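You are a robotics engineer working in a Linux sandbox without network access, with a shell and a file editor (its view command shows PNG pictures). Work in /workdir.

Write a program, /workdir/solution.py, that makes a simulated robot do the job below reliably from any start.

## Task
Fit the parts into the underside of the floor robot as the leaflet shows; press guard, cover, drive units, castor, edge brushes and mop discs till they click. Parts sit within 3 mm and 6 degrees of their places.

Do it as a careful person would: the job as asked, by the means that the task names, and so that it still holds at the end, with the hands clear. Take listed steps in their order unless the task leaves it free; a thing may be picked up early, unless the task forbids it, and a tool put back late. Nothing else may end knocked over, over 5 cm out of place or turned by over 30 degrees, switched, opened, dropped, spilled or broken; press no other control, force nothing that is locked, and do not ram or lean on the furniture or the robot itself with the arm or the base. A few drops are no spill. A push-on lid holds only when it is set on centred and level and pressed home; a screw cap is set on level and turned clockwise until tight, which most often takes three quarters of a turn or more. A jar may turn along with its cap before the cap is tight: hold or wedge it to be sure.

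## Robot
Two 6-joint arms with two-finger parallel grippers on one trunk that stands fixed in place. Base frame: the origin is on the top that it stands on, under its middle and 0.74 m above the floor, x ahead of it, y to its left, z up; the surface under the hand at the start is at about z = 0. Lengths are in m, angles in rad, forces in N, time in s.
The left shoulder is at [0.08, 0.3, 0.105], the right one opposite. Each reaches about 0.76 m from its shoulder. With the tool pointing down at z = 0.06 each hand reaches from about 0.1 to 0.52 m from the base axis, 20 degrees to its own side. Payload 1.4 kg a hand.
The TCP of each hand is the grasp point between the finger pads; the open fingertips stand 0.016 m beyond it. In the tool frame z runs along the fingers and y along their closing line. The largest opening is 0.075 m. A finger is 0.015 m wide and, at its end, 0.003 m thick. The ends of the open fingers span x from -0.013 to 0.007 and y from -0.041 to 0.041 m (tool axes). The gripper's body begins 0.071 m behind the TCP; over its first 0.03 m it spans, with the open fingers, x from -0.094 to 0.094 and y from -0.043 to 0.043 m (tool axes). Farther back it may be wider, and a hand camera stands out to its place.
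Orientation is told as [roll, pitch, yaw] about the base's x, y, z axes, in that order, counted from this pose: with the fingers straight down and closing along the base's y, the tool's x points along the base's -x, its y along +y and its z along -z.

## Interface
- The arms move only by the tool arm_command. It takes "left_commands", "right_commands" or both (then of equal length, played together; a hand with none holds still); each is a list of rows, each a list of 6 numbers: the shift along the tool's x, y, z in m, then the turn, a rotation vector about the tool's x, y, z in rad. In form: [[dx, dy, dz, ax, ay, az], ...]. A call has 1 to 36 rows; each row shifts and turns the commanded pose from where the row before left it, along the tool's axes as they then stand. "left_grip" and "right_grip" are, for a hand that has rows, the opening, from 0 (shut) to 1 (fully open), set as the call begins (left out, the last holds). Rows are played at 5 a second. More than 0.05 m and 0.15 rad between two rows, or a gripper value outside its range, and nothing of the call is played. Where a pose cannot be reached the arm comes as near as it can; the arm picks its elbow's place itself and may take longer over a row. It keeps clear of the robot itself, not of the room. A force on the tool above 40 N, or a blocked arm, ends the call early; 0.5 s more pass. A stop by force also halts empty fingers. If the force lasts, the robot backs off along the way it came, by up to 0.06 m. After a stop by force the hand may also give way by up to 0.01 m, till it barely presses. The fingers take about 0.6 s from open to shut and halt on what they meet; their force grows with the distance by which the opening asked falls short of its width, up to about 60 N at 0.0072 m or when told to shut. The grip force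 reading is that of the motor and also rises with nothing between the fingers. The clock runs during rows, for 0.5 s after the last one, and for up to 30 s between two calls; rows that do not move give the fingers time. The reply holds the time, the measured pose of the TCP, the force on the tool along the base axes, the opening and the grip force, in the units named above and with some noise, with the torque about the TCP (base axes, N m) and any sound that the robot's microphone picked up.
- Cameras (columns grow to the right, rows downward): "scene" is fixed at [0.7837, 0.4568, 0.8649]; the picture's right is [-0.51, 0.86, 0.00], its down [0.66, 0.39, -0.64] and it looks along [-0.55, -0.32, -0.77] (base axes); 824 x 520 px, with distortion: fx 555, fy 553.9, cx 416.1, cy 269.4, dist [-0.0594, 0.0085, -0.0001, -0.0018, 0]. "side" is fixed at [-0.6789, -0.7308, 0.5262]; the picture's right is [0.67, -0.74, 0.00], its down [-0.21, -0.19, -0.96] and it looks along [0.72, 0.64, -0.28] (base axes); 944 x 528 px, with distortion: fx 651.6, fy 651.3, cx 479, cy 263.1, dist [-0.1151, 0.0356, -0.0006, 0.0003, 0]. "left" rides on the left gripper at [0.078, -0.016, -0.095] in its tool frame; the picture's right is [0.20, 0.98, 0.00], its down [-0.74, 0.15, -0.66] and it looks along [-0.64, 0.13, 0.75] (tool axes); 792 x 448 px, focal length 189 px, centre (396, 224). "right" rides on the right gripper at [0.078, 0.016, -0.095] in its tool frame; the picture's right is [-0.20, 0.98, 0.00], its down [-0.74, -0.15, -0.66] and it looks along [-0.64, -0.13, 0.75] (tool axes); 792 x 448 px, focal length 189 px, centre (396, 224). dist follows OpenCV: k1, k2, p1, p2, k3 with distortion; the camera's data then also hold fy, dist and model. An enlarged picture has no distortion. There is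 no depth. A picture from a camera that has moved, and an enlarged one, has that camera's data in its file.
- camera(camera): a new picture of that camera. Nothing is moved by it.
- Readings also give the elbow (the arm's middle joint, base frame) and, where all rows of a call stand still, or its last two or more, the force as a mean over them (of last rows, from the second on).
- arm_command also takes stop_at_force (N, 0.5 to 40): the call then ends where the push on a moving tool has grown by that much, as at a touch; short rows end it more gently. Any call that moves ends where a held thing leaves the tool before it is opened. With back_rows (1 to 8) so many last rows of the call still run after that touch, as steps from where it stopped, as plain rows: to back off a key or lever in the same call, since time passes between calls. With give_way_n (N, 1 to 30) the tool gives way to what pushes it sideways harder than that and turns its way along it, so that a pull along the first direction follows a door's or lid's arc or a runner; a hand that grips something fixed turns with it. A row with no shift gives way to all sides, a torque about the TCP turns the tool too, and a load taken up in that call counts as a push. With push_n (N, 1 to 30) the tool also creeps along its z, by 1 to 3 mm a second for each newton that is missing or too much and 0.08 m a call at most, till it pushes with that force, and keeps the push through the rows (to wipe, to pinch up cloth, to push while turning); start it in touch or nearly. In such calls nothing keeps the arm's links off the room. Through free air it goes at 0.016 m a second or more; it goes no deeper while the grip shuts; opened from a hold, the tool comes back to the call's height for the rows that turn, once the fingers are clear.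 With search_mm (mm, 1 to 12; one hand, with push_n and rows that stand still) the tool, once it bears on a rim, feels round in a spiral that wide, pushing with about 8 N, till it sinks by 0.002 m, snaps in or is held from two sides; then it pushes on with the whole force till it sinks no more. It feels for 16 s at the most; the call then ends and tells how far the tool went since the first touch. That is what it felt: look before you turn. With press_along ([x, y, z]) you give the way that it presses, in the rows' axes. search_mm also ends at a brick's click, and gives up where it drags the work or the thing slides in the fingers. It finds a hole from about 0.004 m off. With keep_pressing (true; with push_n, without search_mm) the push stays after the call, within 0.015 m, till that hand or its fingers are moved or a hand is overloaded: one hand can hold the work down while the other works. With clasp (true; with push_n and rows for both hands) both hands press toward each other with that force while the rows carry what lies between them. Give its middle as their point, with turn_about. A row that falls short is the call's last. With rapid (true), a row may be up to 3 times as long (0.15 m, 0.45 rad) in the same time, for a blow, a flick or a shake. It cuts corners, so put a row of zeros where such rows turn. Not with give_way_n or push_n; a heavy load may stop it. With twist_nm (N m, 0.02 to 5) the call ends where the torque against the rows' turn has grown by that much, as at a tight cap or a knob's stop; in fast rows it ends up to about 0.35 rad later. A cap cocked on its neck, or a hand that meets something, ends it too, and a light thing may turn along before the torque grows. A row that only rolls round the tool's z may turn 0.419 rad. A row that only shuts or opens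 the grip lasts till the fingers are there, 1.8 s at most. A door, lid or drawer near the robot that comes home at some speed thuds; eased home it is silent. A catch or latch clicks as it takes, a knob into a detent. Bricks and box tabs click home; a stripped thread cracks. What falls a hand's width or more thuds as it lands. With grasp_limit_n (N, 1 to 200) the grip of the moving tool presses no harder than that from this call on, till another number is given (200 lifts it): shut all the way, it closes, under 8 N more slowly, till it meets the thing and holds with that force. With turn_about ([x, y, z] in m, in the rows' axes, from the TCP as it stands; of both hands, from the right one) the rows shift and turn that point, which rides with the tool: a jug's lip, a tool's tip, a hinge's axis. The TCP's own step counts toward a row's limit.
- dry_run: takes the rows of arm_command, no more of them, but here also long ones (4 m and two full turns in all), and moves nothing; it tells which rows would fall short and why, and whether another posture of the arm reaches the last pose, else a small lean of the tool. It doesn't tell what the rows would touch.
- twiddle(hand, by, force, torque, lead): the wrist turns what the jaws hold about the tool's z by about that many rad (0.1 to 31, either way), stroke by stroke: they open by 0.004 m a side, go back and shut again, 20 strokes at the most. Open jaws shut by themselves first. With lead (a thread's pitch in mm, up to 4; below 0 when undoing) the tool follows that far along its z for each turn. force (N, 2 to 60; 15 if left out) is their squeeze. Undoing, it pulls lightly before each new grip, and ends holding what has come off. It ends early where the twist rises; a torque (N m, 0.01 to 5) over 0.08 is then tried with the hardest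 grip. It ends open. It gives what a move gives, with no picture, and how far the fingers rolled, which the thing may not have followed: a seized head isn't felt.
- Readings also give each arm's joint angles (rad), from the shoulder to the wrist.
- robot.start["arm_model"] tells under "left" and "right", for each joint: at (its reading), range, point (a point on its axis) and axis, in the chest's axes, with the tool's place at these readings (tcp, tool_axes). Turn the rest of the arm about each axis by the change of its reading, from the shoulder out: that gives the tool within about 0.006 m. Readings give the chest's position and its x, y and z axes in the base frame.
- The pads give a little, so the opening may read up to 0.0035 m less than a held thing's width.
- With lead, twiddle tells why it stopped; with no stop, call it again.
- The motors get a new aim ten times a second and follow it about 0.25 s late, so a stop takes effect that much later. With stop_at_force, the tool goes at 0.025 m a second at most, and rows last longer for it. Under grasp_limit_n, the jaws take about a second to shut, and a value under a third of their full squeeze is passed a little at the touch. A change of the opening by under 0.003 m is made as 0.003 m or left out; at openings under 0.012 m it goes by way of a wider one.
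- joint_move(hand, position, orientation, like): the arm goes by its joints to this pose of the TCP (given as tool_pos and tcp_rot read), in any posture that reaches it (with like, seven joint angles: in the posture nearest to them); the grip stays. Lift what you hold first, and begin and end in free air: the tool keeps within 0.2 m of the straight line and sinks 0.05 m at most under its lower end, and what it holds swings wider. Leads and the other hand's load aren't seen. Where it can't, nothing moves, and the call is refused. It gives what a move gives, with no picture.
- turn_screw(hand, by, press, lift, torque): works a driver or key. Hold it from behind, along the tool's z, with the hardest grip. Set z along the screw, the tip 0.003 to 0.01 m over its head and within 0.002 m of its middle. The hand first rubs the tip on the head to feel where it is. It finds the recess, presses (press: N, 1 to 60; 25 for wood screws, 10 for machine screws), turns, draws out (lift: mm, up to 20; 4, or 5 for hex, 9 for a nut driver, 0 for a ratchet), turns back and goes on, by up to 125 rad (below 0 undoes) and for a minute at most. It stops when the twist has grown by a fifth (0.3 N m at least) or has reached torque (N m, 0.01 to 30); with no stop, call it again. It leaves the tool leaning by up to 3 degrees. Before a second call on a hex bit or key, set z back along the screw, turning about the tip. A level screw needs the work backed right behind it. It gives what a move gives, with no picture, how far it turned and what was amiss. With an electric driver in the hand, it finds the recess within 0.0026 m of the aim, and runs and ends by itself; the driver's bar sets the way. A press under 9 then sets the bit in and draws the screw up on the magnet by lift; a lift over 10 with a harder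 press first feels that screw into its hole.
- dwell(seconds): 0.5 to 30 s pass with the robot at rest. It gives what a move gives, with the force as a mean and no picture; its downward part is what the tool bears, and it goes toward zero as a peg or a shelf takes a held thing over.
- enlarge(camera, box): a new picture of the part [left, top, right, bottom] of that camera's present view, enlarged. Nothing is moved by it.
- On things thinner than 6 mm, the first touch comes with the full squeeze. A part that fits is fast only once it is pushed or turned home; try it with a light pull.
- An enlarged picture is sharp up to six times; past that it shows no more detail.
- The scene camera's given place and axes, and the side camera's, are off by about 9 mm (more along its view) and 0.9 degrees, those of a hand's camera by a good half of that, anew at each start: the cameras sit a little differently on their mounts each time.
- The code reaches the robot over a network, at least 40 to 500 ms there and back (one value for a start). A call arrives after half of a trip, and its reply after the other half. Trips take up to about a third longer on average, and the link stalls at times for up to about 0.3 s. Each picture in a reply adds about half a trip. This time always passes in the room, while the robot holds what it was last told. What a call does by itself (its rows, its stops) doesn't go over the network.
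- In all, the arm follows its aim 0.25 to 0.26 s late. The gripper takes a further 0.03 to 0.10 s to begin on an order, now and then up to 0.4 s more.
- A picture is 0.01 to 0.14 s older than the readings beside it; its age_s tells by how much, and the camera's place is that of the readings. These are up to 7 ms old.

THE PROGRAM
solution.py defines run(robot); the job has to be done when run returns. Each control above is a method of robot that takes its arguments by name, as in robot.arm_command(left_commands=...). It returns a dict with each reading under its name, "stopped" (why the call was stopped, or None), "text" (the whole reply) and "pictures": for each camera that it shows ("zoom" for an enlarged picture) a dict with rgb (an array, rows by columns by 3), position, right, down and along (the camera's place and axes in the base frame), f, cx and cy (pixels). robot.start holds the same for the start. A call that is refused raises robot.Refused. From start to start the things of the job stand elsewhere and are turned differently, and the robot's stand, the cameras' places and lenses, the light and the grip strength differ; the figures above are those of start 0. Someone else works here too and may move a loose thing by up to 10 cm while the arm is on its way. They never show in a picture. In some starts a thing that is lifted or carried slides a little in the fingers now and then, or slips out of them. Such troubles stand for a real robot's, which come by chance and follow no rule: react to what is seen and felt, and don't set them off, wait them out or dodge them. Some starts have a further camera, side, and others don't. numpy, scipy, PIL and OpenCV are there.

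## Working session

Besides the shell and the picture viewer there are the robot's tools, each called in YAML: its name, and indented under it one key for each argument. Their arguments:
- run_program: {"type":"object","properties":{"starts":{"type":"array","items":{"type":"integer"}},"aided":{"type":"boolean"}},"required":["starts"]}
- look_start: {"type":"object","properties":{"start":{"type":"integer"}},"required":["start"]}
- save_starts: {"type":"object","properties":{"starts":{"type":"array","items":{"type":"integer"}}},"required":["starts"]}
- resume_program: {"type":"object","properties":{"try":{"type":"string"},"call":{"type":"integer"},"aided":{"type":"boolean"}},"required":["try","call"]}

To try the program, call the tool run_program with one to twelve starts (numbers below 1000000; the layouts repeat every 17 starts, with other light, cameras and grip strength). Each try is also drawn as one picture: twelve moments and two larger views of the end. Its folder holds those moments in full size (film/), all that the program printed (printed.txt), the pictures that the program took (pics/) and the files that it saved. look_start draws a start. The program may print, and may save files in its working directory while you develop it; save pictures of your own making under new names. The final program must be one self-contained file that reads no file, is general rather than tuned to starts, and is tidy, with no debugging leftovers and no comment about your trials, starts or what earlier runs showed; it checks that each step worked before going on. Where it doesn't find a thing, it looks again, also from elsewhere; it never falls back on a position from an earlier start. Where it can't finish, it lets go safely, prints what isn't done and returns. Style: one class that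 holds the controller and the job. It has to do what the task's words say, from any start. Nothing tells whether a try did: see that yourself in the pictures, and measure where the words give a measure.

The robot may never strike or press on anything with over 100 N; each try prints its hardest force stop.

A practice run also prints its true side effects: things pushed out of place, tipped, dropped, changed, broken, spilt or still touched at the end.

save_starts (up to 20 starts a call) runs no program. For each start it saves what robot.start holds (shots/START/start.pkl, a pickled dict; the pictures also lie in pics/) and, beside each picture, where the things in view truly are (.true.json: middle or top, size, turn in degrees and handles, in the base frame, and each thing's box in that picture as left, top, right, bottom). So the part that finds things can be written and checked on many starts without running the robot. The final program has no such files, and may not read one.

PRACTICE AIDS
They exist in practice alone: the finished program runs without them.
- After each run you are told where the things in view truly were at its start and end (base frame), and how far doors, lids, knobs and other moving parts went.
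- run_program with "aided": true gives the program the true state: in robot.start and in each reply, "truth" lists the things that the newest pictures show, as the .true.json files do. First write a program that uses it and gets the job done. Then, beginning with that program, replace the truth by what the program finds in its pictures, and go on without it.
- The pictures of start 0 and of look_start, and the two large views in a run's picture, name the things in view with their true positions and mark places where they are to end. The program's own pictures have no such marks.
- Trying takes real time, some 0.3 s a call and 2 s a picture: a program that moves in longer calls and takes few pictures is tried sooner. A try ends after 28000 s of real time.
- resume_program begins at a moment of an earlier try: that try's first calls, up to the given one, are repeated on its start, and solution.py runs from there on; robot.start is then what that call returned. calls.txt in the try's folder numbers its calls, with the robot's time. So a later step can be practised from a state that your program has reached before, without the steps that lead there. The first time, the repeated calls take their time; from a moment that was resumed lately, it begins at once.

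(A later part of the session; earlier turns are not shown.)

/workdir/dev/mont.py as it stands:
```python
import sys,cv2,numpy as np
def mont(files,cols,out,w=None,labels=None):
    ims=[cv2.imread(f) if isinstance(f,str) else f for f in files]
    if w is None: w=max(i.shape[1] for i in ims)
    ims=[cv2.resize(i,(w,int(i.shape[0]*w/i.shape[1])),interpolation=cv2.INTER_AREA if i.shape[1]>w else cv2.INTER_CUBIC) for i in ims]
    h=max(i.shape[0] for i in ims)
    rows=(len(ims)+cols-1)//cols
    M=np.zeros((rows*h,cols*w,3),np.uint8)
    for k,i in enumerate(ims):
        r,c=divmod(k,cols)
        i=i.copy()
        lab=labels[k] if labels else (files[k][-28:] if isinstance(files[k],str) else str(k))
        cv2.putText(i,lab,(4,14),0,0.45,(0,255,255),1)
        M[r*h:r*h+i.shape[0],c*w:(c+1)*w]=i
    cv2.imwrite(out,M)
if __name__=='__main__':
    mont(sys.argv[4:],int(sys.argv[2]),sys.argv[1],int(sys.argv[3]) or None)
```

run_program:
  starts: [371,372,373,374,375,376,377,378,379,382,386,387]

```text
start 371: the program ran to its end; ended at 1434 s after 752 calls; force stops 0; side effects: none; picture: runs/048_start371/film.png
truly, at the start (base frame, m): floor robot middle [0.343, 0.17, 0.049], turned -90.0 degrees; brush roller middle [0.45, 0.44, 0.028], turned -90.0 degrees; battery pack middle [0.296, 0.362, 0.028], turned -70.0 degrees; dust box middle [0.33, -0.04, 0.029], turned -90.0 degrees; filter cassette middle [0.43, -0.102, 0.022], turned -156.0 degrees; roller guard middle [0.379, 0.478, 0.019], turned -96.0 degrees; battery cover middle [0.183, 0.363, 0.018], turned -92.0 degrees; drive unit middle [0.435, -0.02, 0.039], turned -90.0 degrees; edge brush middle [0.285, 0.487, 0.023], turned -102.0 degrees; mop disc middle [0.132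, -0.025, 0.011], turned 175.0 degrees; drive unit middle [0.337, -0.231, 0.024], turned -90.0 degrees; edge brush middle [0.184, 0.485, 0.023], turned -146.0 degrees; mop disc middle [0.238, -0.1, 0.023], turned -11.0 degrees; ball castor middle [0.393, -0.188, 0.026], turned -110.0 degrees; floor robot board middle [0.335, 0.17, 0.006], turned -90.0 degrees; floor robot leaflet middle [0.605, 0.17, 0.133], turned -90.0 degrees
truly, at the end (base frame, m): floor robot middle [0.343, 0.17, 0.049], turned -90.0 degrees; brush roller middle [0.34, 0.17, 0.076], turned -90.0 degrees; battery pack middle [0.41, 0.17, 0.066], turned -90.0 degrees; dust box middle [0.262, 0.171, 0.067], turned -90.0 degrees; filter cassette middle [0.262, 0.171, 0.084], turned -90.0 degrees; roller guard middle [0.341, 0.17, 0.081], turned 90.0 degrees; battery cover middle [0.411, 0.17, 0.08], turned 90.0 degrees; drive unit middle [0.339, 0.278, 0.077], turned -90.0 degrees; edge brush middle [0.427, 0.094, 0.085], turned 169.0 degrees; mop disc middle [0.261, 0.101, 0.085], turned -135.0 degrees; drive unit middle [0.339, 0.062, 0.077], turned -90.0 degrees; mop disc middle [0.261, 0.239, 0.085], turned -95.0 degrees; ball castor middle [0.459, 0.17, 0.073], turned -158.0 degrees; floor robot board middle [0.335, 0.17, 0.006], turned -90.0 degrees
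All parts are fitted.

start 372: the program ran to its end; ended at 1705 s after 784 calls; force stops 0; side effects: none; picture: runs/048_start372/film.png
truly, at the start (base frame, m): floor robot middle [0.338, 0.171, 0.049], turned -91.0 degrees; brush roller middle [0.447, 0.44, 0.028], turned -91.0 degrees; battery pack middle [0.297, 0.387, 0.028], turned -91.0 degrees; dust box middle [0.312, -0.04, 0.029], turned -100.0 degrees; filter cassette middle [0.392, -0.099, 0.022], turned -174.0 degrees; roller guard middle [0.372, 0.441, 0.019], turned -91.0 degrees; battery cover middle [0.152, 0.463, 0.014], turned -122.0 degrees; drive unit middle [0.458, -0.021, 0.026], turned 165.0 degrees; edge brush middle [0.284, 0.531, 0.023], turned -121.0 degrees; mop disc middle [0.152, -0.018, 0.018], turned -73.0 degrees; drive unit middle [0.333, -0.24, 0.018], turned -91.0 degrees; edge brush middle [0.141, 0.565, 0.013], turned -147.0 degrees; mop disc middle [0.152, -0.148, 0.018], turned 144.0 degrees; ball castor middle [0.474, -0.131, 0.026], turned -150.0 degrees; floor robot board middle [0.33, 0.171, 0.006], turned -91.0 degrees; floor robot leaflet middle [0.605, 0.17, 0.133], turned -90.0 degrees
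truly, at the end (base frame, m): floor robot middle [0.338, 0.171, 0.049], turned -91.0 degrees; brush roller middle [0.336, 0.171, 0.076], turned -91.0 degrees; battery pack middle [0.405, 0.17, 0.066], turned -91.0 degrees; dust box middle [0.258, 0.171, 0.067], turned -90.0 degrees; filter cassette middle [0.257, 0.171, 0.084], turned 90.0 degrees; roller guard middle [0.336, 0.171, 0.081], turned 89.0 degrees; battery cover middle [0.406, 0.171, 0.08], turned -90.0 degrees; drive unit middle [0.335, 0.279, 0.077], turned 90.0 degrees; edge brush middle [0.416, 0.08, 0.085], turned -29.0 degrees; mop disc middle [0.255, 0.103, 0.085], turned -26.0 degrees; drive unit middle [0.333, 0.063, 0.077], turned -91.0 degrees; edge brush middle [0.427, 0.249, 0.085], turned 49.0 degrees; mop disc middle [0.257, 0.241, 0.085], turned -124.0 degrees; ball castor middle [0.454, 0.17, 0.073], turned -88.0 degrees; floor robot board middle [0.33, 0.171, 0.006], turned -91.0 degrees
truly, parts that move: teal card box right back ear turns from 90 (shut) to 0 (open) degrees: 0 at the start, 0 to 0 on the way, 0 at the end; teal card box right lid wing turns from 90 (shut) to 0 (open) degrees: 0 at the start, 0 to 0 on the way, 0 at the end; teal card box right front ear turns from 90 (shut) to 0 (open) degrees: -0 at the start, -0 to -0 on the way, -0 at the end; teal card box right side turns from 90 (shut) to 0 (open) degrees: 0 at the start, 0 to 0 on the way, 0 at the end
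Trying again: the roller guard is not held as it should be.
All parts are fitted.

start 373: the program ran to its end; ended at 1862 s after 879 calls; force stops 0; side effects: none; picture: runs/048_start373/film.png
truly, at the start (base frame, m): floor robot middle [0.343, -0.23, 0.049], turned -90.0 degrees; brush roller middle [0.5, 0.107, 0.026], turned 132.0 degrees; battery pack middle [0.303, 0.046, 0.028], turned -67.0 degrees; dust box middle [0.33, -0.44, 0.029], turned -90.0 degrees; filter cassette middle [0.351, -0.617, 0.022], turned 42.0 degrees; roller guard middle [0.375, 0.04, 0.019], turned -90.0 degrees; battery cover middle [0.143, -0.034, 0.013], turned 154.0 degrees; drive unit middle [0.456, -0.418, 0.026], turned 35.0 degrees; edge brush middle [0.292, 0.138, 0.023], turned -82.0 degrees; mop disc middle [0.139, -0.523, 0.011], turned -41.0 degrees; drive unit middle [0.444, -0.635, 0.023], turned -90.0 degrees; edge brush middle [0.205, 0.112, 0.023], turned 54.0 degrees; mop disc middle [0.253, -0.564, 0.023], turned 140.0 degrees; ball castor middle [0.385, -0.517, 0.026], turned 114.0 degrees; floor robot board middle [0.335, -0.23, 0.006], turned -90.0 degrees
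truly, at the end (base frame, m): floor robot middle [0.343, -0.23, 0.049], turned -90.0 degrees; brush roller middle [0.341, -0.23, 0.076], turned -90.0 degrees; battery pack middle [0.411, -0.23, 0.066], turned -90.0 degrees; dust box middle [0.263, -0.229, 0.067], turned 90.0 degrees; filter cassette middle [0.264, -0.229, 0.084], turned 90.0 degrees; roller guard middle [0.341, -0.23, 0.081], turned -90.0 degrees; battery cover middle [0.411, -0.23, 0.08], turned 92.0 degrees; drive unit middle [0.339, -0.338, 0.077], turned 90.0 degrees; edge brush middle [0.42, -0.141, 0.085], turned -128.0 degrees; mop disc middle [0.261, -0.161, 0.085], turned 35.0 degrees; drive unit middle [0.339, -0.122, 0.077], turned 90.0 degrees; edge brush middle [0.422, -0.32, 0.085], turned -34.0 degrees; mop disc middle [0.261, -0.299, 0.085], turned -129.0 degrees; ball castor middle [0.459, -0.23, 0.073], turned 124.0 degrees; floor robot board middle [0.335, -0.23, 0.006], turned -90.0 degrees
All parts are fitted.

start 374: the program ran to its end; ended at 1759 s after 944 calls; force stops 0; side effects: none; picture: runs/048_start374/film.png
truly, at the start (base frame, m): floor robot middle [0.343, 0.17, 0.049], turned -90.0 degrees; brush roller middle [0.455, 0.416, 0.028], turned 101.0 degrees; battery pack middle [0.292, 0.421, 0.028], turned 178.0 degrees; dust box middle [0.33, -0.04, 0.029], turned -90.0 degrees; filter cassette middle [0.485, -0.18, 0.022], turned -17.0 degrees; roller guard middle [0.375, 0.44, 0.019], turned -90.0 degrees; battery cover middle [0.195, 0.39, 0.018], turned 149.0 degrees; drive unit middle [0.435, -0.02, 0.039], turned -90.0 degrees; edge brush middle [0.287, 0.5, 0.023], turned -90.0 degrees; mop disc middle [0.144, -0.072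, 0.011], turned -118.0 degrees; drive unit middle [0.427, -0.09, 0.026], turned 44.0 degrees; edge brush middle [0.207, 0.534, 0.023], turned -81.0 degrees; mop disc middle [0.256, -0.038, 0.023], turned -6.0 degrees; ball castor middle [0.382, -0.191, 0.026], turned -141.0 degrees; floor robot board middle [0.335, 0.17, 0.006], turned -90.0 degrees; floor robot leaflet middle [0.612, 0.173, 0.133], turned -91.0 degrees
truly, at the end (base frame, m): floor robot middle [0.343, 0.17, 0.049], turned -90.0 degrees; brush roller middle [0.341, 0.17, 0.076], turned -90.0 degrees; battery pack middle [0.411, 0.17, 0.066], turned -90.0 degrees; dust box middle [0.263, 0.171, 0.067], turned -90.0 degrees; filter cassette middle [0.264, 0.17, 0.084], turned 90.0 degrees; roller guard middle [0.341, 0.17, 0.081], turned 90.0 degrees; battery cover middle [0.411, 0.17, 0.08], turned 90.0 degrees; drive unit middle [0.339, 0.278, 0.077], turned -90.0 degrees; edge brush middle [0.424, 0.094, 0.085], turned -166.0 degrees; mop disc middle [0.261, 0.101, 0.085], turned 90.0 degrees; drive unit middle [0.339, 0.062, 0.077], turned -90.0 degrees; edge brush middle [0.418, 0.253, 0.085], turned -81.0 degrees; mop disc middle [0.261, 0.239, 0.085], turned 67.0 degrees; ball castor middle [0.459, 0.17, 0.073], turned -5.0 degrees; floor robot board middle [0.335, 0.17, 0.006], turned -90.0 degrees
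Trying again: the battery cover is not held as it should be.
Trying again: the drive unit is not held as it should be.
Trying again: the drive unit does not go in.
Trying again: the left arm was stopped on its way.
All parts are fitted.

start 375: the program ran to its end; ended at 1882 s after 796 calls; force stops 0; side effects: none; picture: runs/048_start375/film.png
truly, at the start (base frame, m): floor robot middle [0.337, -0.132, 0.049], turned -91.0 degrees; brush roller middle [0.5, 0.19, 0.025], turned -109.0 degrees; battery pack middle [0.297, 0.083, 0.028], turned -91.0 degrees; dust box middle [0.334, -0.329, 0.029], turned -179.0 degrees; filter cassette middle [0.454, -0.394, 0.022], turned -27.0 degrees; roller guard middle [0.373, 0.137, 0.019], turned -91.0 degrees; battery cover middle [0.167, 0.085, 0.017], turned 18.0 degrees; drive unit middle [0.426, -0.324, 0.039], turned -91.0 degrees; edge brush middle [0.293, 0.221, 0.023], turned -118.0 degrees; mop disc middle [0.223, -0.467, 0.023], turned -178.0 degrees; drive unit middle [0.495, -0.511, 0.024], turned -9.0 degrees; edge brush middle [0.186, 0.249, 0.023], turned 122.0 degrees; mop disc middle [0.137, -0.443, 0.011], turned 72.0 degrees; ball castor middle [0.309, -0.425, 0.026], turned 59.0 degrees; floor robot board middle [0.329, -0.132, 0.006], turned -91.0 degrees
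truly, at the end (base frame, m): floor robot middle [0.337, -0.132, 0.049], turned -91.0 degrees; brush roller middle [0.335, -0.132, 0.076], turned -91.0 degrees; battery pack middle [0.405, -0.133, 0.066], turned -90.0 degrees; dust box middle [0.257, -0.131, 0.067], turned -91.0 degrees; filter cassette middle [0.257, -0.131, 0.084], turned 89.0 degrees; roller guard middle [0.335, -0.132, 0.081], turned -91.0 degrees; battery cover middle [0.405, -0.133, 0.08], turned -91.0 degrees; drive unit middle [0.332, -0.24, 0.077], turned -91.0 degrees; edge brush middle [0.417, -0.043, 0.085], turned -149.0 degrees; mop disc middle [0.254, -0.2, 0.085], turned -105.0 degrees; drive unit middle [0.334, -0.024, 0.077], turned 89.0 degrees; edge brush middle [0.426, -0.221, 0.085], turned 59.0 degrees; mop disc middle [0.256, -0.062, 0.085], turned 121.0 degrees; ball castor middle [0.453, -0.134, 0.073], turned 122.0 degrees
All parts are fitted.

start 376: the program ran to its end; ended at 1526 s after 742 calls; force stops 0; side effects: none; picture: runs/048_start376/film.png
truly, at the start (base frame, m): floor robot middle [0.342, -0.017, 0.049], turned 95.0 degrees; brush roller middle [0.45, 0.24, 0.028], turned -90.0 degrees; battery pack middle [0.3, 0.185, 0.028], turned -90.0 degrees; dust box middle [0.33, -0.24, 0.029], turned -90.0 degrees; filter cassette middle [0.428, -0.411, 0.022], turned -55.0 degrees; roller guard middle [0.375, 0.24, 0.019], turned -90.0 degrees; battery cover middle [0.03, 0.135, 0.006], turned -140.0 degrees; drive unit middle [0.435, -0.22, 0.039], turned -90.0 degrees; edge brush middle [0.287, 0.27, 0.023], turned -4.0 degrees; mop disc middle [0.182, -0.225, 0.023], turned -99.0 degrees; drive unit middle [0.414, -0.292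, 0.026], turned 30.0 degrees; edge brush middle [0.195, 0.346, 0.023], turned 104.0 degrees; mop disc middle [0.213, -0.342, 0.023], turned -123.0 degrees; ball castor middle [0.326, -0.503, 0.014], turned 74.0 degrees; floor robot board middle [0.335, -0.03, 0.006], turned -90.0 degrees; floor robot leaflet middle [0.605, -0.03, 0.133], turned -90.0 degrees
truly, at the end (base frame, m): floor robot middle [0.342, -0.017, 0.049], turned 95.0 degrees; brush roller middle [0.344, -0.016, 0.076], turned 95.0 degrees; battery pack middle [0.274, -0.022, 0.066], turned -86.0 degrees; dust box middle [0.422, -0.01, 0.067], turned -85.0 degrees; filter cassette middle [0.423, -0.011, 0.084], turned 95.0 degrees; roller guard middle [0.344, -0.017, 0.081], turned -85.0 degrees; battery cover middle [0.274, -0.022, 0.08], turned -85.0 degrees; drive unit middle [0.355, -0.124, 0.077], turned -86.0 degrees; edge brush middle [0.246, 0.056, 0.085], turned -56.0 degrees; mop disc middle [0.418, 0.058, 0.085], turned -62.0 degrees; drive unit middle [0.337, 0.091, 0.077], turned -86.0 degrees; edge brush middle [0.265, -0.115, 0.085], turned -10.0 degrees; mop disc middle [0.429, -0.079, 0.085], turned 79.0 degrees; ball castor middle [0.226, -0.026, 0.073], turned -5.0 degrees
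All parts are fitted.

start 377: the program ran to its end; ended at 1555 s after 800 calls; force stops 0; side effects: none; picture: runs/048_start377/film.png
truly, at the start (base frame, m): floor robot middle [0.343, 0.17, 0.049], turned -90.0 degrees; brush roller middle [0.505, 0.442, 0.025], turned -155.0 degrees; battery pack middle [0.3, 0.385, 0.028], turned -90.0 degrees; dust box middle [0.33, -0.04, 0.029], turned -90.0 degrees; filter cassette middle [0.345, -0.147, 0.022], turned -157.0 degrees; roller guard middle [0.375, 0.44, 0.019], turned -90.0 degrees; battery cover middle [0.207, 0.362, 0.018], turned -163.0 degrees; drive unit middle [0.435, -0.02, 0.039], turned -90.0 degrees; edge brush middle [0.306, 0.521, 0.023], turned 83.0 degrees; mop disc middle [0.199, -0.17, 0.023], turned 79.0 degrees; drive unit middle [0.414, -0.218, 0.026], turned -94.0 degrees; edge brush middle [0.187, 0.51, 0.023], turned -169.0 degrees; mop disc middle [0.123, -0.046, 0.011], turned 61.0 degrees; ball castor middle [0.487, -0.131, 0.026], turned 67.0 degrees; floor robot board middle [0.335, 0.17, 0.006], turned -90.0 degrees; floor robot leaflet middle [0.605, 0.17, 0.133], turned -90.0 degrees
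truly, at the end (base frame, m): floor robot middle [0.343, 0.17, 0.049], turned -90.0 degrees; brush roller middle [0.341, 0.17, 0.076], turned -90.0 degrees; battery pack middle [0.411, 0.17, 0.066], turned -90.0 degrees; dust box middle [0.262, 0.17, 0.067], turned -90.0 degrees; filter cassette middle [0.262, 0.17, 0.084], turned -90.0 degrees; roller guard middle [0.341, 0.17, 0.081], turned -90.0 degrees; battery cover middle [0.411, 0.17, 0.08], turned 90.0 degrees; drive unit middle [0.339, 0.062, 0.077], turned -90.0 degrees; edge brush middle [0.429, 0.079, 0.085], turned 20.0 degrees; mop disc middle [0.261, 0.239, 0.085], turned 139.0 degrees; drive unit middle [0.339, 0.278, 0.077], turned -90.0 degrees; edge brush middle [0.431, 0.248, 0.085], turned 43.0 degrees; mop disc middle [0.261, 0.101, 0.085], turned 90.0 degrees; ball castor middle [0.459, 0.17, 0.073], turned 117.0 degrees; floor robot board middle [0.335, 0.17, 0.006], turned -90.0 degrees
Trying again: the castor is not where it was.
All parts are fitted.

start 378: the program ran to its end; ended at 2048 s after 830 calls; force stops 0; side effects: none; picture: runs/048_start378/film.png
truly, at the start (base frame, m): floor robot middle [0.339, 0.09, 0.049], turned -90.0 degrees; brush roller middle [0.444, 0.361, 0.028], turned -90.0 degrees; battery pack middle [0.295, 0.305, 0.028], turned -90.0 degrees; dust box middle [0.327, -0.12, 0.029], turned -90.0 degrees; filter cassette middle [0.385, -0.209, 0.022], turned -96.0 degrees; roller guard middle [0.367, 0.402, 0.019], turned 86.0 degrees; battery cover middle [0.02, 0.159, 0.006], turned -113.0 degrees; drive unit middle [0.432, -0.099, 0.039], turned -90.0 degrees; edge brush middle [0.286, 0.436, 0.023], turned 77.0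 degrees; mop disc middle [0.143, -0.219, 0.011], turned -110.0 degrees; drive unit middle [0.466, -0.151, 0.026], turned 74.0 degrees; edge brush middle [0.175, 0.46, 0.023], turned -58.0 degrees; mop disc middle [0.24, -0.138, 0.023], turned 76.0 degrees; ball castor middle [0.508, -0.345, 0.014], turned -71.0 degrees; floor robot board middle [0.331, 0.09, 0.006], turned -90.0 degrees; floor robot leaflet middle [0.605, 0.07, 0.133], turned -90.0 degrees
truly, at the end (base frame, m): floor robot middle [0.339, 0.09, 0.049], turned -90.0 degrees; brush roller middle [0.337, 0.091, 0.076], turned -90.0 degrees; battery pack middle [0.407, 0.091, 0.066], turned -90.0 degrees; dust box middle [0.259, 0.089, 0.067], turned -90.0 degrees; filter cassette middle [0.258, 0.089, 0.084], turned -90.0 degrees; roller guard middle [0.337, 0.09, 0.081], turned 91.0 degrees; battery cover middle [0.407, 0.091, 0.08], turned -89.0 degrees; drive unit middle [0.336, -0.018, 0.077], turned -90.0 degrees; edge brush middle [0.423, -0.001, 0.085], turned 1.0 degrees; mop disc middle [0.257, 0.159, 0.085], turned -9.0 degrees; drive unit middle [0.334, 0.198, 0.077], turned 91.0 degrees; edge brush middle [0.416, 0.169, 0.085], turned -45.0 degrees; mop disc middle [0.258, 0.021, 0.085], turned 93.0 degrees; ball castor middle [0.455, 0.091, 0.073], turned -110.0 degrees
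All parts are fitted.

start 379: the program ran to its end; ended at 1525 s after 757 calls; force stops 0; side effects: none; picture: runs/048_start379/film.png
truly, at the start (base frame, m): floor robot middle [0.343, -0.23, 0.049], turned -90.0 degrees; brush roller middle [0.45, 0.04, 0.028], turned -90.0 degrees; battery pack middle [0.29, 0.014, 0.028], turned 12.0 degrees; dust box middle [0.361, -0.416, 0.029], turned 90.0 degrees; filter cassette middle [0.376, -0.502, 0.022], turned -109.0 degrees; roller guard middle [0.374, 0.078, 0.019], turned 95.0 degrees; battery cover middle [0.165, -0.007, 0.016], turned -17.0 degrees; drive unit middle [0.435, -0.42, 0.039], turned -90.0 degrees; edge brush middle [0.287, 0.1, 0.023], turned -90.0 degrees; mop disc middle [0.128, -0.479, 0.011], turned 54.0 degrees; drive unit middle [0.322, -0.625, 0.026], turned -87.0 degrees; edge brush middle [0.136, 0.093, 0.011], turned 149.0 degrees; mop disc middle [0.223, -0.474, 0.023], turned -40.0 degrees; ball castor middle [0.61, -0.57, 0.014], turned -3.0 degrees; floor robot board middle [0.335, -0.23, 0.006], turned -90.0 degrees; floor robot leaflet middle [0.605, -0.23, 0.133], turned -90.0 degrees
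truly, at the end (base frame, m): floor robot middle [0.343, -0.23, 0.049], turned -90.0 degrees; brush roller middle [0.341, -0.23, 0.076], turned -90.0 degrees; battery pack middle [0.411, -0.23, 0.066], turned -90.0 degrees; dust box middle [0.263, -0.229, 0.067], turned -90.0 degrees; filter cassette middle [0.263, -0.23, 0.084], turned 90.0 degrees; roller guard middle [0.341, -0.23, 0.081], turned 90.0 degrees; battery cover middle [0.411, -0.23, 0.08], turned -90.0 degrees; drive unit middle [0.339, -0.338, 0.077], turned -91.0 degrees; edge brush middle [0.42, -0.141, 0.085], turned -132.0 degrees; mop disc middle [0.261, -0.161, 0.085], turned 178.0 degrees; drive unit middle [0.339, -0.122, 0.077], turned 90.0 degrees; edge brush middle [0.433, -0.317, 0.085], turned 64.0 degrees; mop disc middle [0.261, -0.299, 0.085], turned 42.0 degrees; ball castor middle [0.459, -0.23, 0.073], turned 10.0 degrees; floor robot board middle [0.335, -0.23, 0.006], turned -90.0 degrees
All parts are fitted.

start 382: the program ran to its end; ended at 1812 s after 867 calls; force stops 0; side effects: none; picture: runs/048_start382/film.png
truly, at the start (base frame, m): floor robot middle [0.343, -0.13, 0.049], turned -90.0 degrees; brush roller middle [0.486, 0.168, 0.027], turned 127.0 degrees; battery pack middle [0.297, 0.118, 0.028], turned -173.0 degrees; dust box middle [0.33, -0.34, 0.029], turned -90.0 degrees; filter cassette middle [0.338, -0.513, 0.022], turned -16.0 degrees; roller guard middle [0.383, 0.182, 0.019], turned 92.0 degrees; battery cover middle [0.166, 0.137, 0.016], turned 46.0 degrees; drive unit middle [0.42, -0.324, 0.026], turned -8.0 degrees; edge brush middle [0.302, 0.219, 0.023], turned 108.0 degrees; mop disc middle [0.235,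 -0.335, 0.023], turned -90.0 degrees; drive unit middle [0.336, -0.426, 0.026], turned -6.0 degrees; edge brush middle [0.144, -0.008, 0.013], turned -151.0 degrees; mop disc middle [0.187, -0.412, 0.023], turned 169.0 degrees; ball castor middle [0.452, -0.511, 0.026], turned 104.0 degrees; floor robot board middle [0.335, -0.13, 0.006], turned -90.0 degrees
truly, at the end (base frame, m): floor robot middle [0.343, -0.13, 0.049], turned -90.0 degrees; brush roller middle [0.341, -0.131, 0.076], turned -90.0 degrees; battery pack middle [0.411, -0.131, 0.066], turned -90.0 degrees; dust box middle [0.263, -0.131, 0.067], turned 90.0 degrees; filter cassette middle [0.262, -0.131, 0.084], turned 90.0 degrees; roller guard middle [0.341, -0.13, 0.081], turned -90.0 degrees; battery cover middle [0.411, -0.13, 0.08], turned 90.0 degrees; drive unit middle [0.339, -0.022, 0.077], turned 90.0 degrees; edge brush middle [0.433, -0.042, 0.085], turned 119.0 degrees; mop disc middle [0.261, -0.199, 0.085], turned -15.0 degrees; drive unit middle [0.339, -0.238, 0.077], turned 90.0 degrees; edge brush middle [0.431, -0.209, 0.085], turned 135.0 degrees; mop disc middle [0.261, -0.061, 0.085], turned -163.0 degrees; ball castor middle [0.459, -0.13, 0.073], turned 42.0 degrees; floor robot board middle [0.335, -0.13, 0.006], turned -90.0 degrees
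Trying again: the battery is not where it was.
All parts are fitted.

start 386: the program ran to its end; ended at 1775 s after 813 calls; force stops 0; side effects: none; picture: runs/048_start386/film.png
truly, at the start (base frame, m): floor robot middle [0.343, -0.23, 0.049], turned -90.0 degrees; brush roller middle [0.481, 0.084, 0.027], turned -144.0 degrees; battery pack middle [0.3, -0.015, 0.028], turned -90.0 degrees; dust box middle [0.352, -0.446, 0.029], turned -92.0 degrees; filter cassette middle [0.355, -0.575, 0.022], turned -23.0 degrees; roller guard middle [0.375, 0.04, 0.019], turned -90.0 degrees; battery cover middle [0.082, -0.117, 0.006], turned 99.0 degrees; drive unit middle [0.451, -0.433, 0.026], turned 103.0 degrees; edge brush middle [0.287, 0.1, 0.023], turned -90.0 degrees; mop disc middle [0.14, -0.511, 0.011], turned 76.0 degrees; drive unit middle [0.435, -0.49, 0.039], turned -90.0 degrees; edge brush middle [0.146, 0.042, 0.013], turned -23.0 degrees; mop disc middle [0.23, -0.488, 0.023], turned -168.0 degrees; ball castor middle [0.493, -0.567, 0.026], turned -121.0 degrees
truly, at the end (base frame, m): floor robot middle [0.343, -0.23, 0.049], turned -90.0 degrees; brush roller middle [0.341, -0.23, 0.076], turned -90.0 degrees; battery pack middle [0.411, -0.23, 0.066], turned -90.0 degrees; dust box middle [0.264, -0.231, 0.067], turned 90.0 degrees; filter cassette middle [0.264, -0.231, 0.084], turned 90.0 degrees; roller guard middle [0.341, -0.23, 0.081], turned -90.0 degrees; battery cover middle [0.411, -0.23, 0.08], turned 90.0 degrees; drive unit middle [0.339, -0.122, 0.077], turned 90.0 degrees; edge brush middle [0.421, -0.141, 0.085], turned -136.0 degrees; mop disc middle [0.261, -0.161, 0.085], turned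 151.0 degrees; drive unit middle [0.339, -0.338, 0.077], turned -90.0 degrees; edge brush middle [0.42, -0.309, 0.085], turned -128.0 degrees; mop disc middle [0.261, -0.299, 0.085], turned -155.0 degrees; ball castor middle [0.459, -0.23, 0.073], turned 162.0 degrees; floor robot board middle [0.335, -0.23, 0.006], turned -90.0 degrees
Trying again: the fingers do not get around the drive unit.
All parts are fitted.

start 387: the program ran to its end; ended at 1729 s after 770 calls; force stops 0; side effects: none; picture: runs/048_start387/film.png
truly, at the start (base frame, m): floor robot middle [0.343, 0.17, 0.049], turned -90.0 degrees; brush roller middle [0.466, 0.536, 0.027], turned -69.0 degrees; battery pack middle [0.287, 0.409, 0.028], turned -81.0 degrees; dust box middle [0.33, -0.04, 0.029], turned -90.0 degrees; filter cassette middle [0.327, -0.18, 0.022], turned 79.0 degrees; roller guard middle [0.375, 0.44, 0.019], turned -90.0 degrees; battery cover middle [0.095, 0.466, 0.006], turned -85.0 degrees; drive unit middle [0.482, -0.027, 0.026], turned 0.0 degrees; edge brush middle [0.297, 0.521, 0.023], turned 157.0 degrees; mop disc middle [0.251, -0.03, 0.023], turned -15.0 degrees; drive unit middle [0.411, -0.084, 0.026], turned 29.0 degrees; edge brush middle [0.205, 0.364, 0.023], turned 151.0 degrees; mop disc middle [0.192, -0.144, 0.023], turned -63.0 degrees; ball castor middle [0.47, -0.13, 0.026], turned -132.0 degrees; teal card box inner wall middle [0.082, 0.412, -0.103], turned to 0.0 degrees (shut 90.0, open 0.0); teal card box front wall middle [0.082, 0.361, -0.103], turned to -0.0 degrees (shut 90.0, open 0.0)
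truly, at the end (base frame, m): floor robot middle [0.343, 0.17, 0.049], turned -90.0 degrees; brush roller middle [0.341, 0.17, 0.076], turned -90.0 degrees; battery pack middle [0.411, 0.17, 0.066], turned 90.0 degrees; dust box middle [0.263, 0.17, 0.067], turned -90.0 degrees; filter cassette middle [0.263, 0.171, 0.084], turned 90.0 degrees; roller guard middle [0.341, 0.17, 0.081], turned -90.0 degrees; battery cover middle [0.411, 0.17, 0.08], turned -90.0 degrees; drive unit middle [0.339, 0.278, 0.077], turned 90.0 degrees; edge brush middle [0.419, 0.082, 0.085], turned -59.0 degrees; mop disc middle [0.261, 0.101, 0.085], turned -154.0 degrees; drive unit middle [0.339, 0.062, 0.077], turned 90.0 degrees; edge brush middle [0.424, 0.261, 0.085], turned -166.0 degrees; mop disc middle [0.261, 0.239, 0.085], turned -141.0 degrees; ball castor middle [0.459, 0.17, 0.073], turned -168.0 degrees; teal card box inner wall middle [0.082, 0.412, -0.103], turned to 0.0 degrees (shut 90.0, open 0.0); teal card box front wall middle [0.082, 0.361, -0.103], turned to -0.0 degrees (shut 90.0, open 0.0)
truly, parts that move: teal card box inner wall turns from 90 (shut) to 0 (open) degrees: 0 at the start, 0 to 0 on the way, 0 at the end; teal card box front wall turns from 90 (shut) to 0 (open) degrees: -0 at the start, -0 to -0 on the way, -0 at the end; teal card box back wall turns from 90 (shut) to 0 (open) degrees: -0 at the start, -0 to -0 on the way, -0 at the end; teal card box lid turns from 90 (shut) to 0 (open) degrees: -0 at the start, -0 to -0 on the way, -0 at the end; teal card box lid flap turns from 90 (shut) to 0 (open) degrees: 0 at the start, 0 to 0 on the way, 0 at the end
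Trying again: the filter is not where it was.
All parts are fitted.
```

```bash
cd /workdir && cp solution.py tmp/solution_048.py && ls runs/048_start371 runs/048_start371/film && tail -40 runs/048_start371/printed.txt
```

```text
runs/048_start371:
calls.txt
film
film.png
pics
printed.txt
solution.py

runs/048_start371/film:
00_0s.png
01_39s.png
02_84s.png
03_115s.png
04_177s.png
05_326s.png
06_472s.png
07_659s.png
08_907s.png
09_1062s.png
10_1243s.png
11_1434s.png
All parts are fitted.
```

View /workdir/runs/048_start371/film.png

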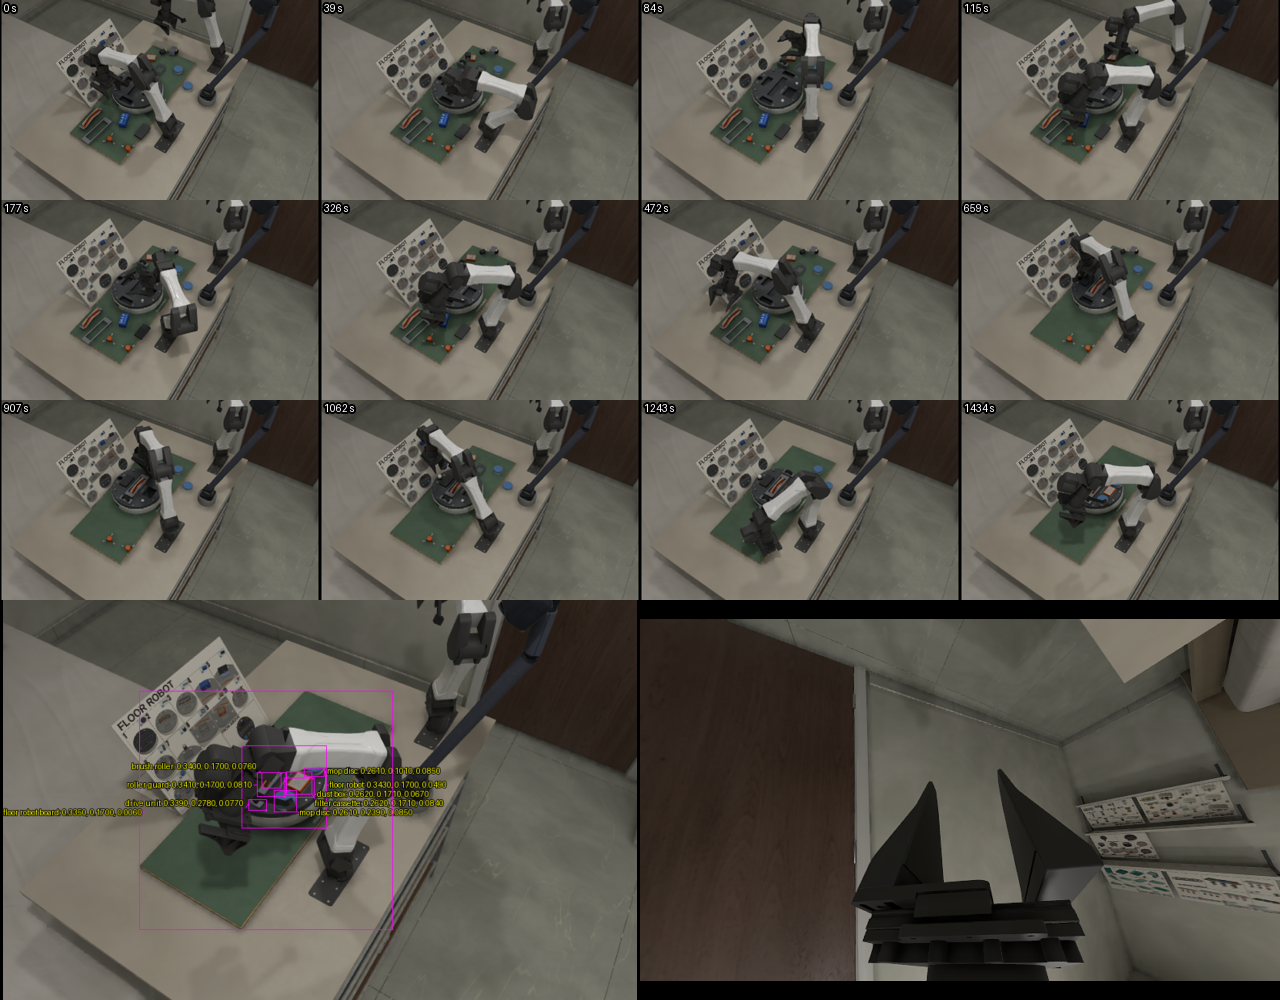

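```bash
cd /workdir && ls runs/048_start371/pics | grep png | tail -14; tail -30 runs/048_start371/calls.txt | cut -c1-200; python dev/mont.py tmp/m371.png 3 620 $(ls runs/048_start371/pics/*.png | tail -9)
```

```text
754_zoom.png
757_zoom.png
758_zoom.png
771_zoom.png
772_zoom.png
775_zoom.png
779_zoom.png
785_zoom.png
788_zoom.png
789_zoom.png
791_zoom.png
792_zoom.png
802_zoom.png
803_zoom.png
723 1392.6 s arm_command
724 1393.8 s arm_command
725 1393.9 s enlarge
726 1395.9 s arm_command
727 1397.1 s arm_command
728 1398.3 s arm_command
729 1400.3 s arm_command
730 1402.9 s arm_command
731 1402.9 s enlarge
732 1406.6 s arm_command
733 1409.4 s arm_command
734 1409.5 s enlarge
735 1409.9 s enlarge
736 1412.0 s arm_command
737 1412.0 s enlarge
738 1412.4 s enlarge
739 1414.3 s arm_command
740 1415.7 s arm_command
741 1416.8 s arm_command
742 1418.0 s arm_command
743 1419.2 s arm_command
744 1420.4 s arm_command
745 1421.6 s arm_command
746 1423.1 s arm_command
747 1425.7 s arm_command
748 1425.8 s enlarge
749 1426.2 s enlarge
750 1431.5 s arm_command
751 1432.4 s joint_move
752 1433.5 s arm_command
```

View /workdir/tmp/m371.png

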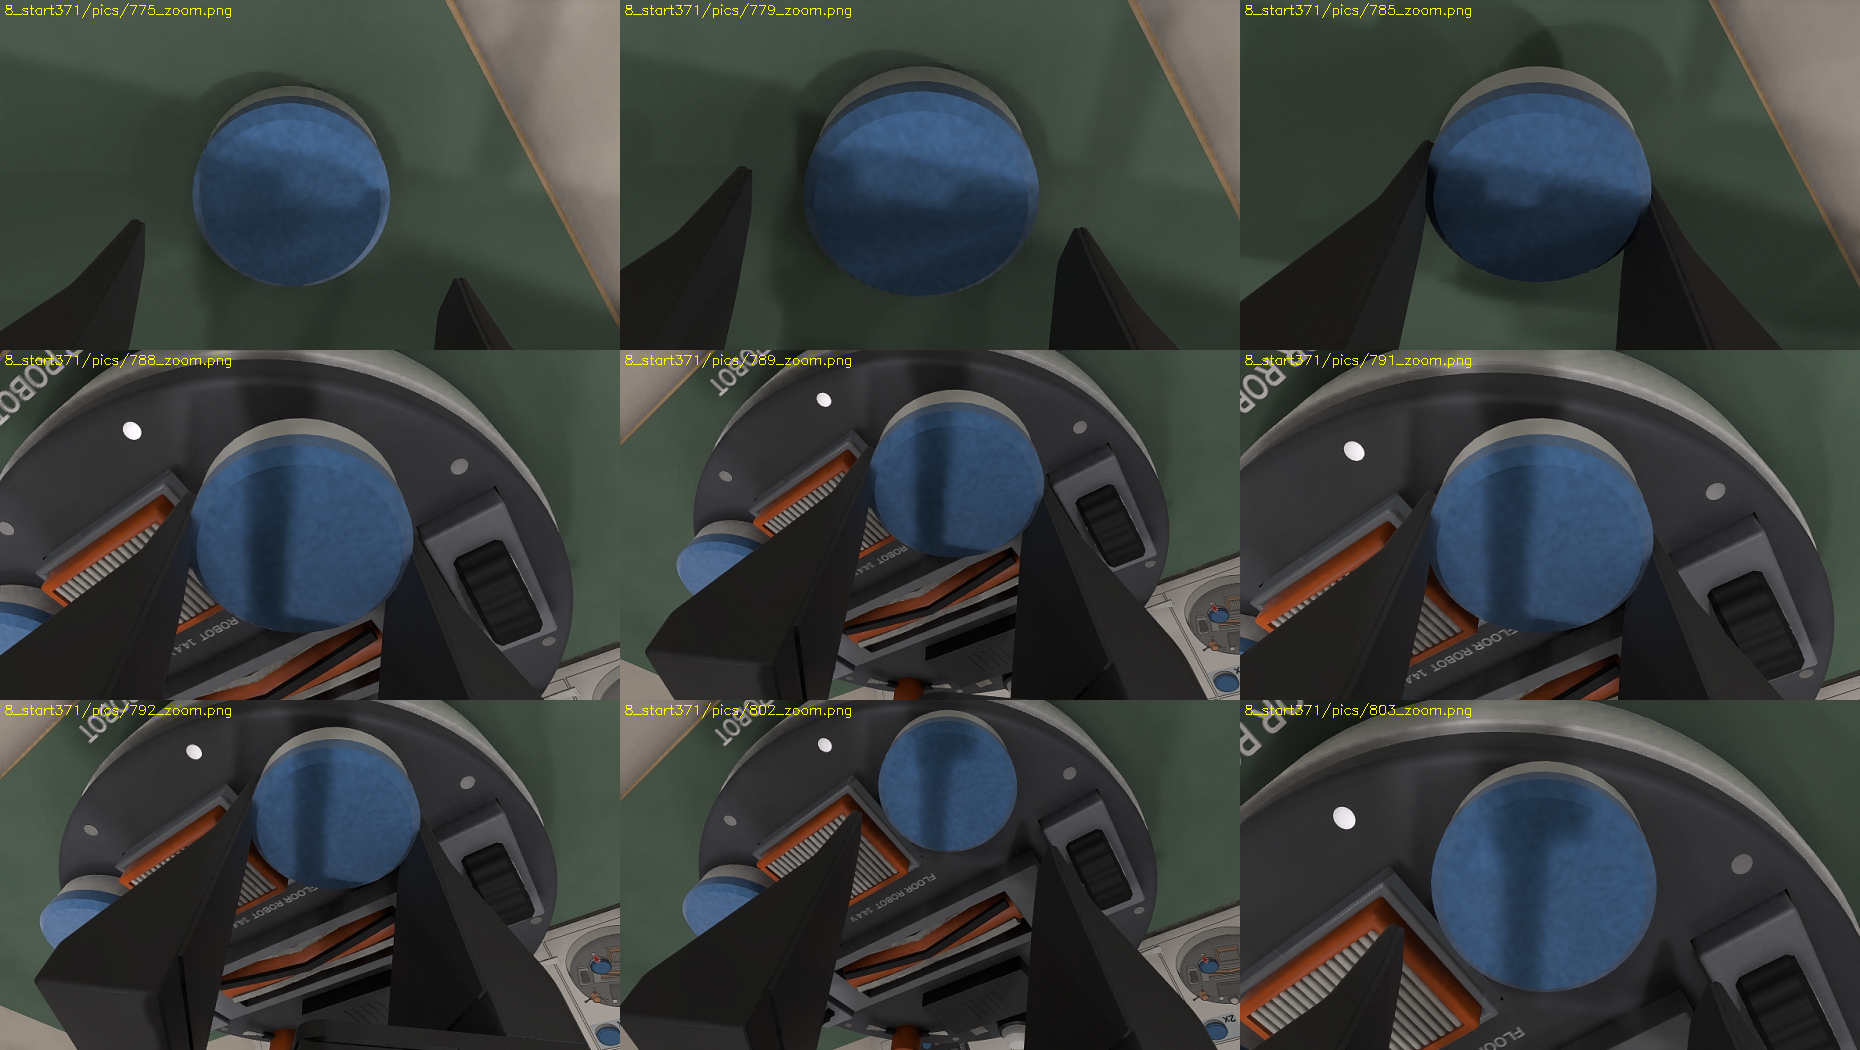

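```bash
cd /workdir && ls runs/048_start371/pics/*.png | tail -52 | head -40 | xargs -n1 basename | tr '\n' ' '; python dev/mont.py tmp/m371b.png 5 380 $(ls runs/048_start371/pics/*.png | tail -52 | head -40)
```

```text
618_zoom.png 621_zoom.png 633_zoom.png 637_zoom.png 642_zoom.png 646_zoom.png 647_zoom.png 650_zoom.png 651_zoom.png 656_zoom.png 657_zoom.png 661_zoom.png 664_zoom.png 669_zoom.png 672_zoom.png 673_zoom.png 677_zoom.png 678_zoom.png 690_zoom.png 691_zoom.png 692_zoom.png 695_zoom.png 698_zoom.png 702_zoom.png 705_zoom.png 706_zoom.png 713_zoom.png 714_zoom.png 717_zoom.png 718_zoom.png 732_zoom.png 733_zoom.png 737_zoom.png 741_zoom.png 746_zoom.png 749_zoom.png 750_zoom.png 753_zoom.png 754_zoom.png 757_zoom.png 
```

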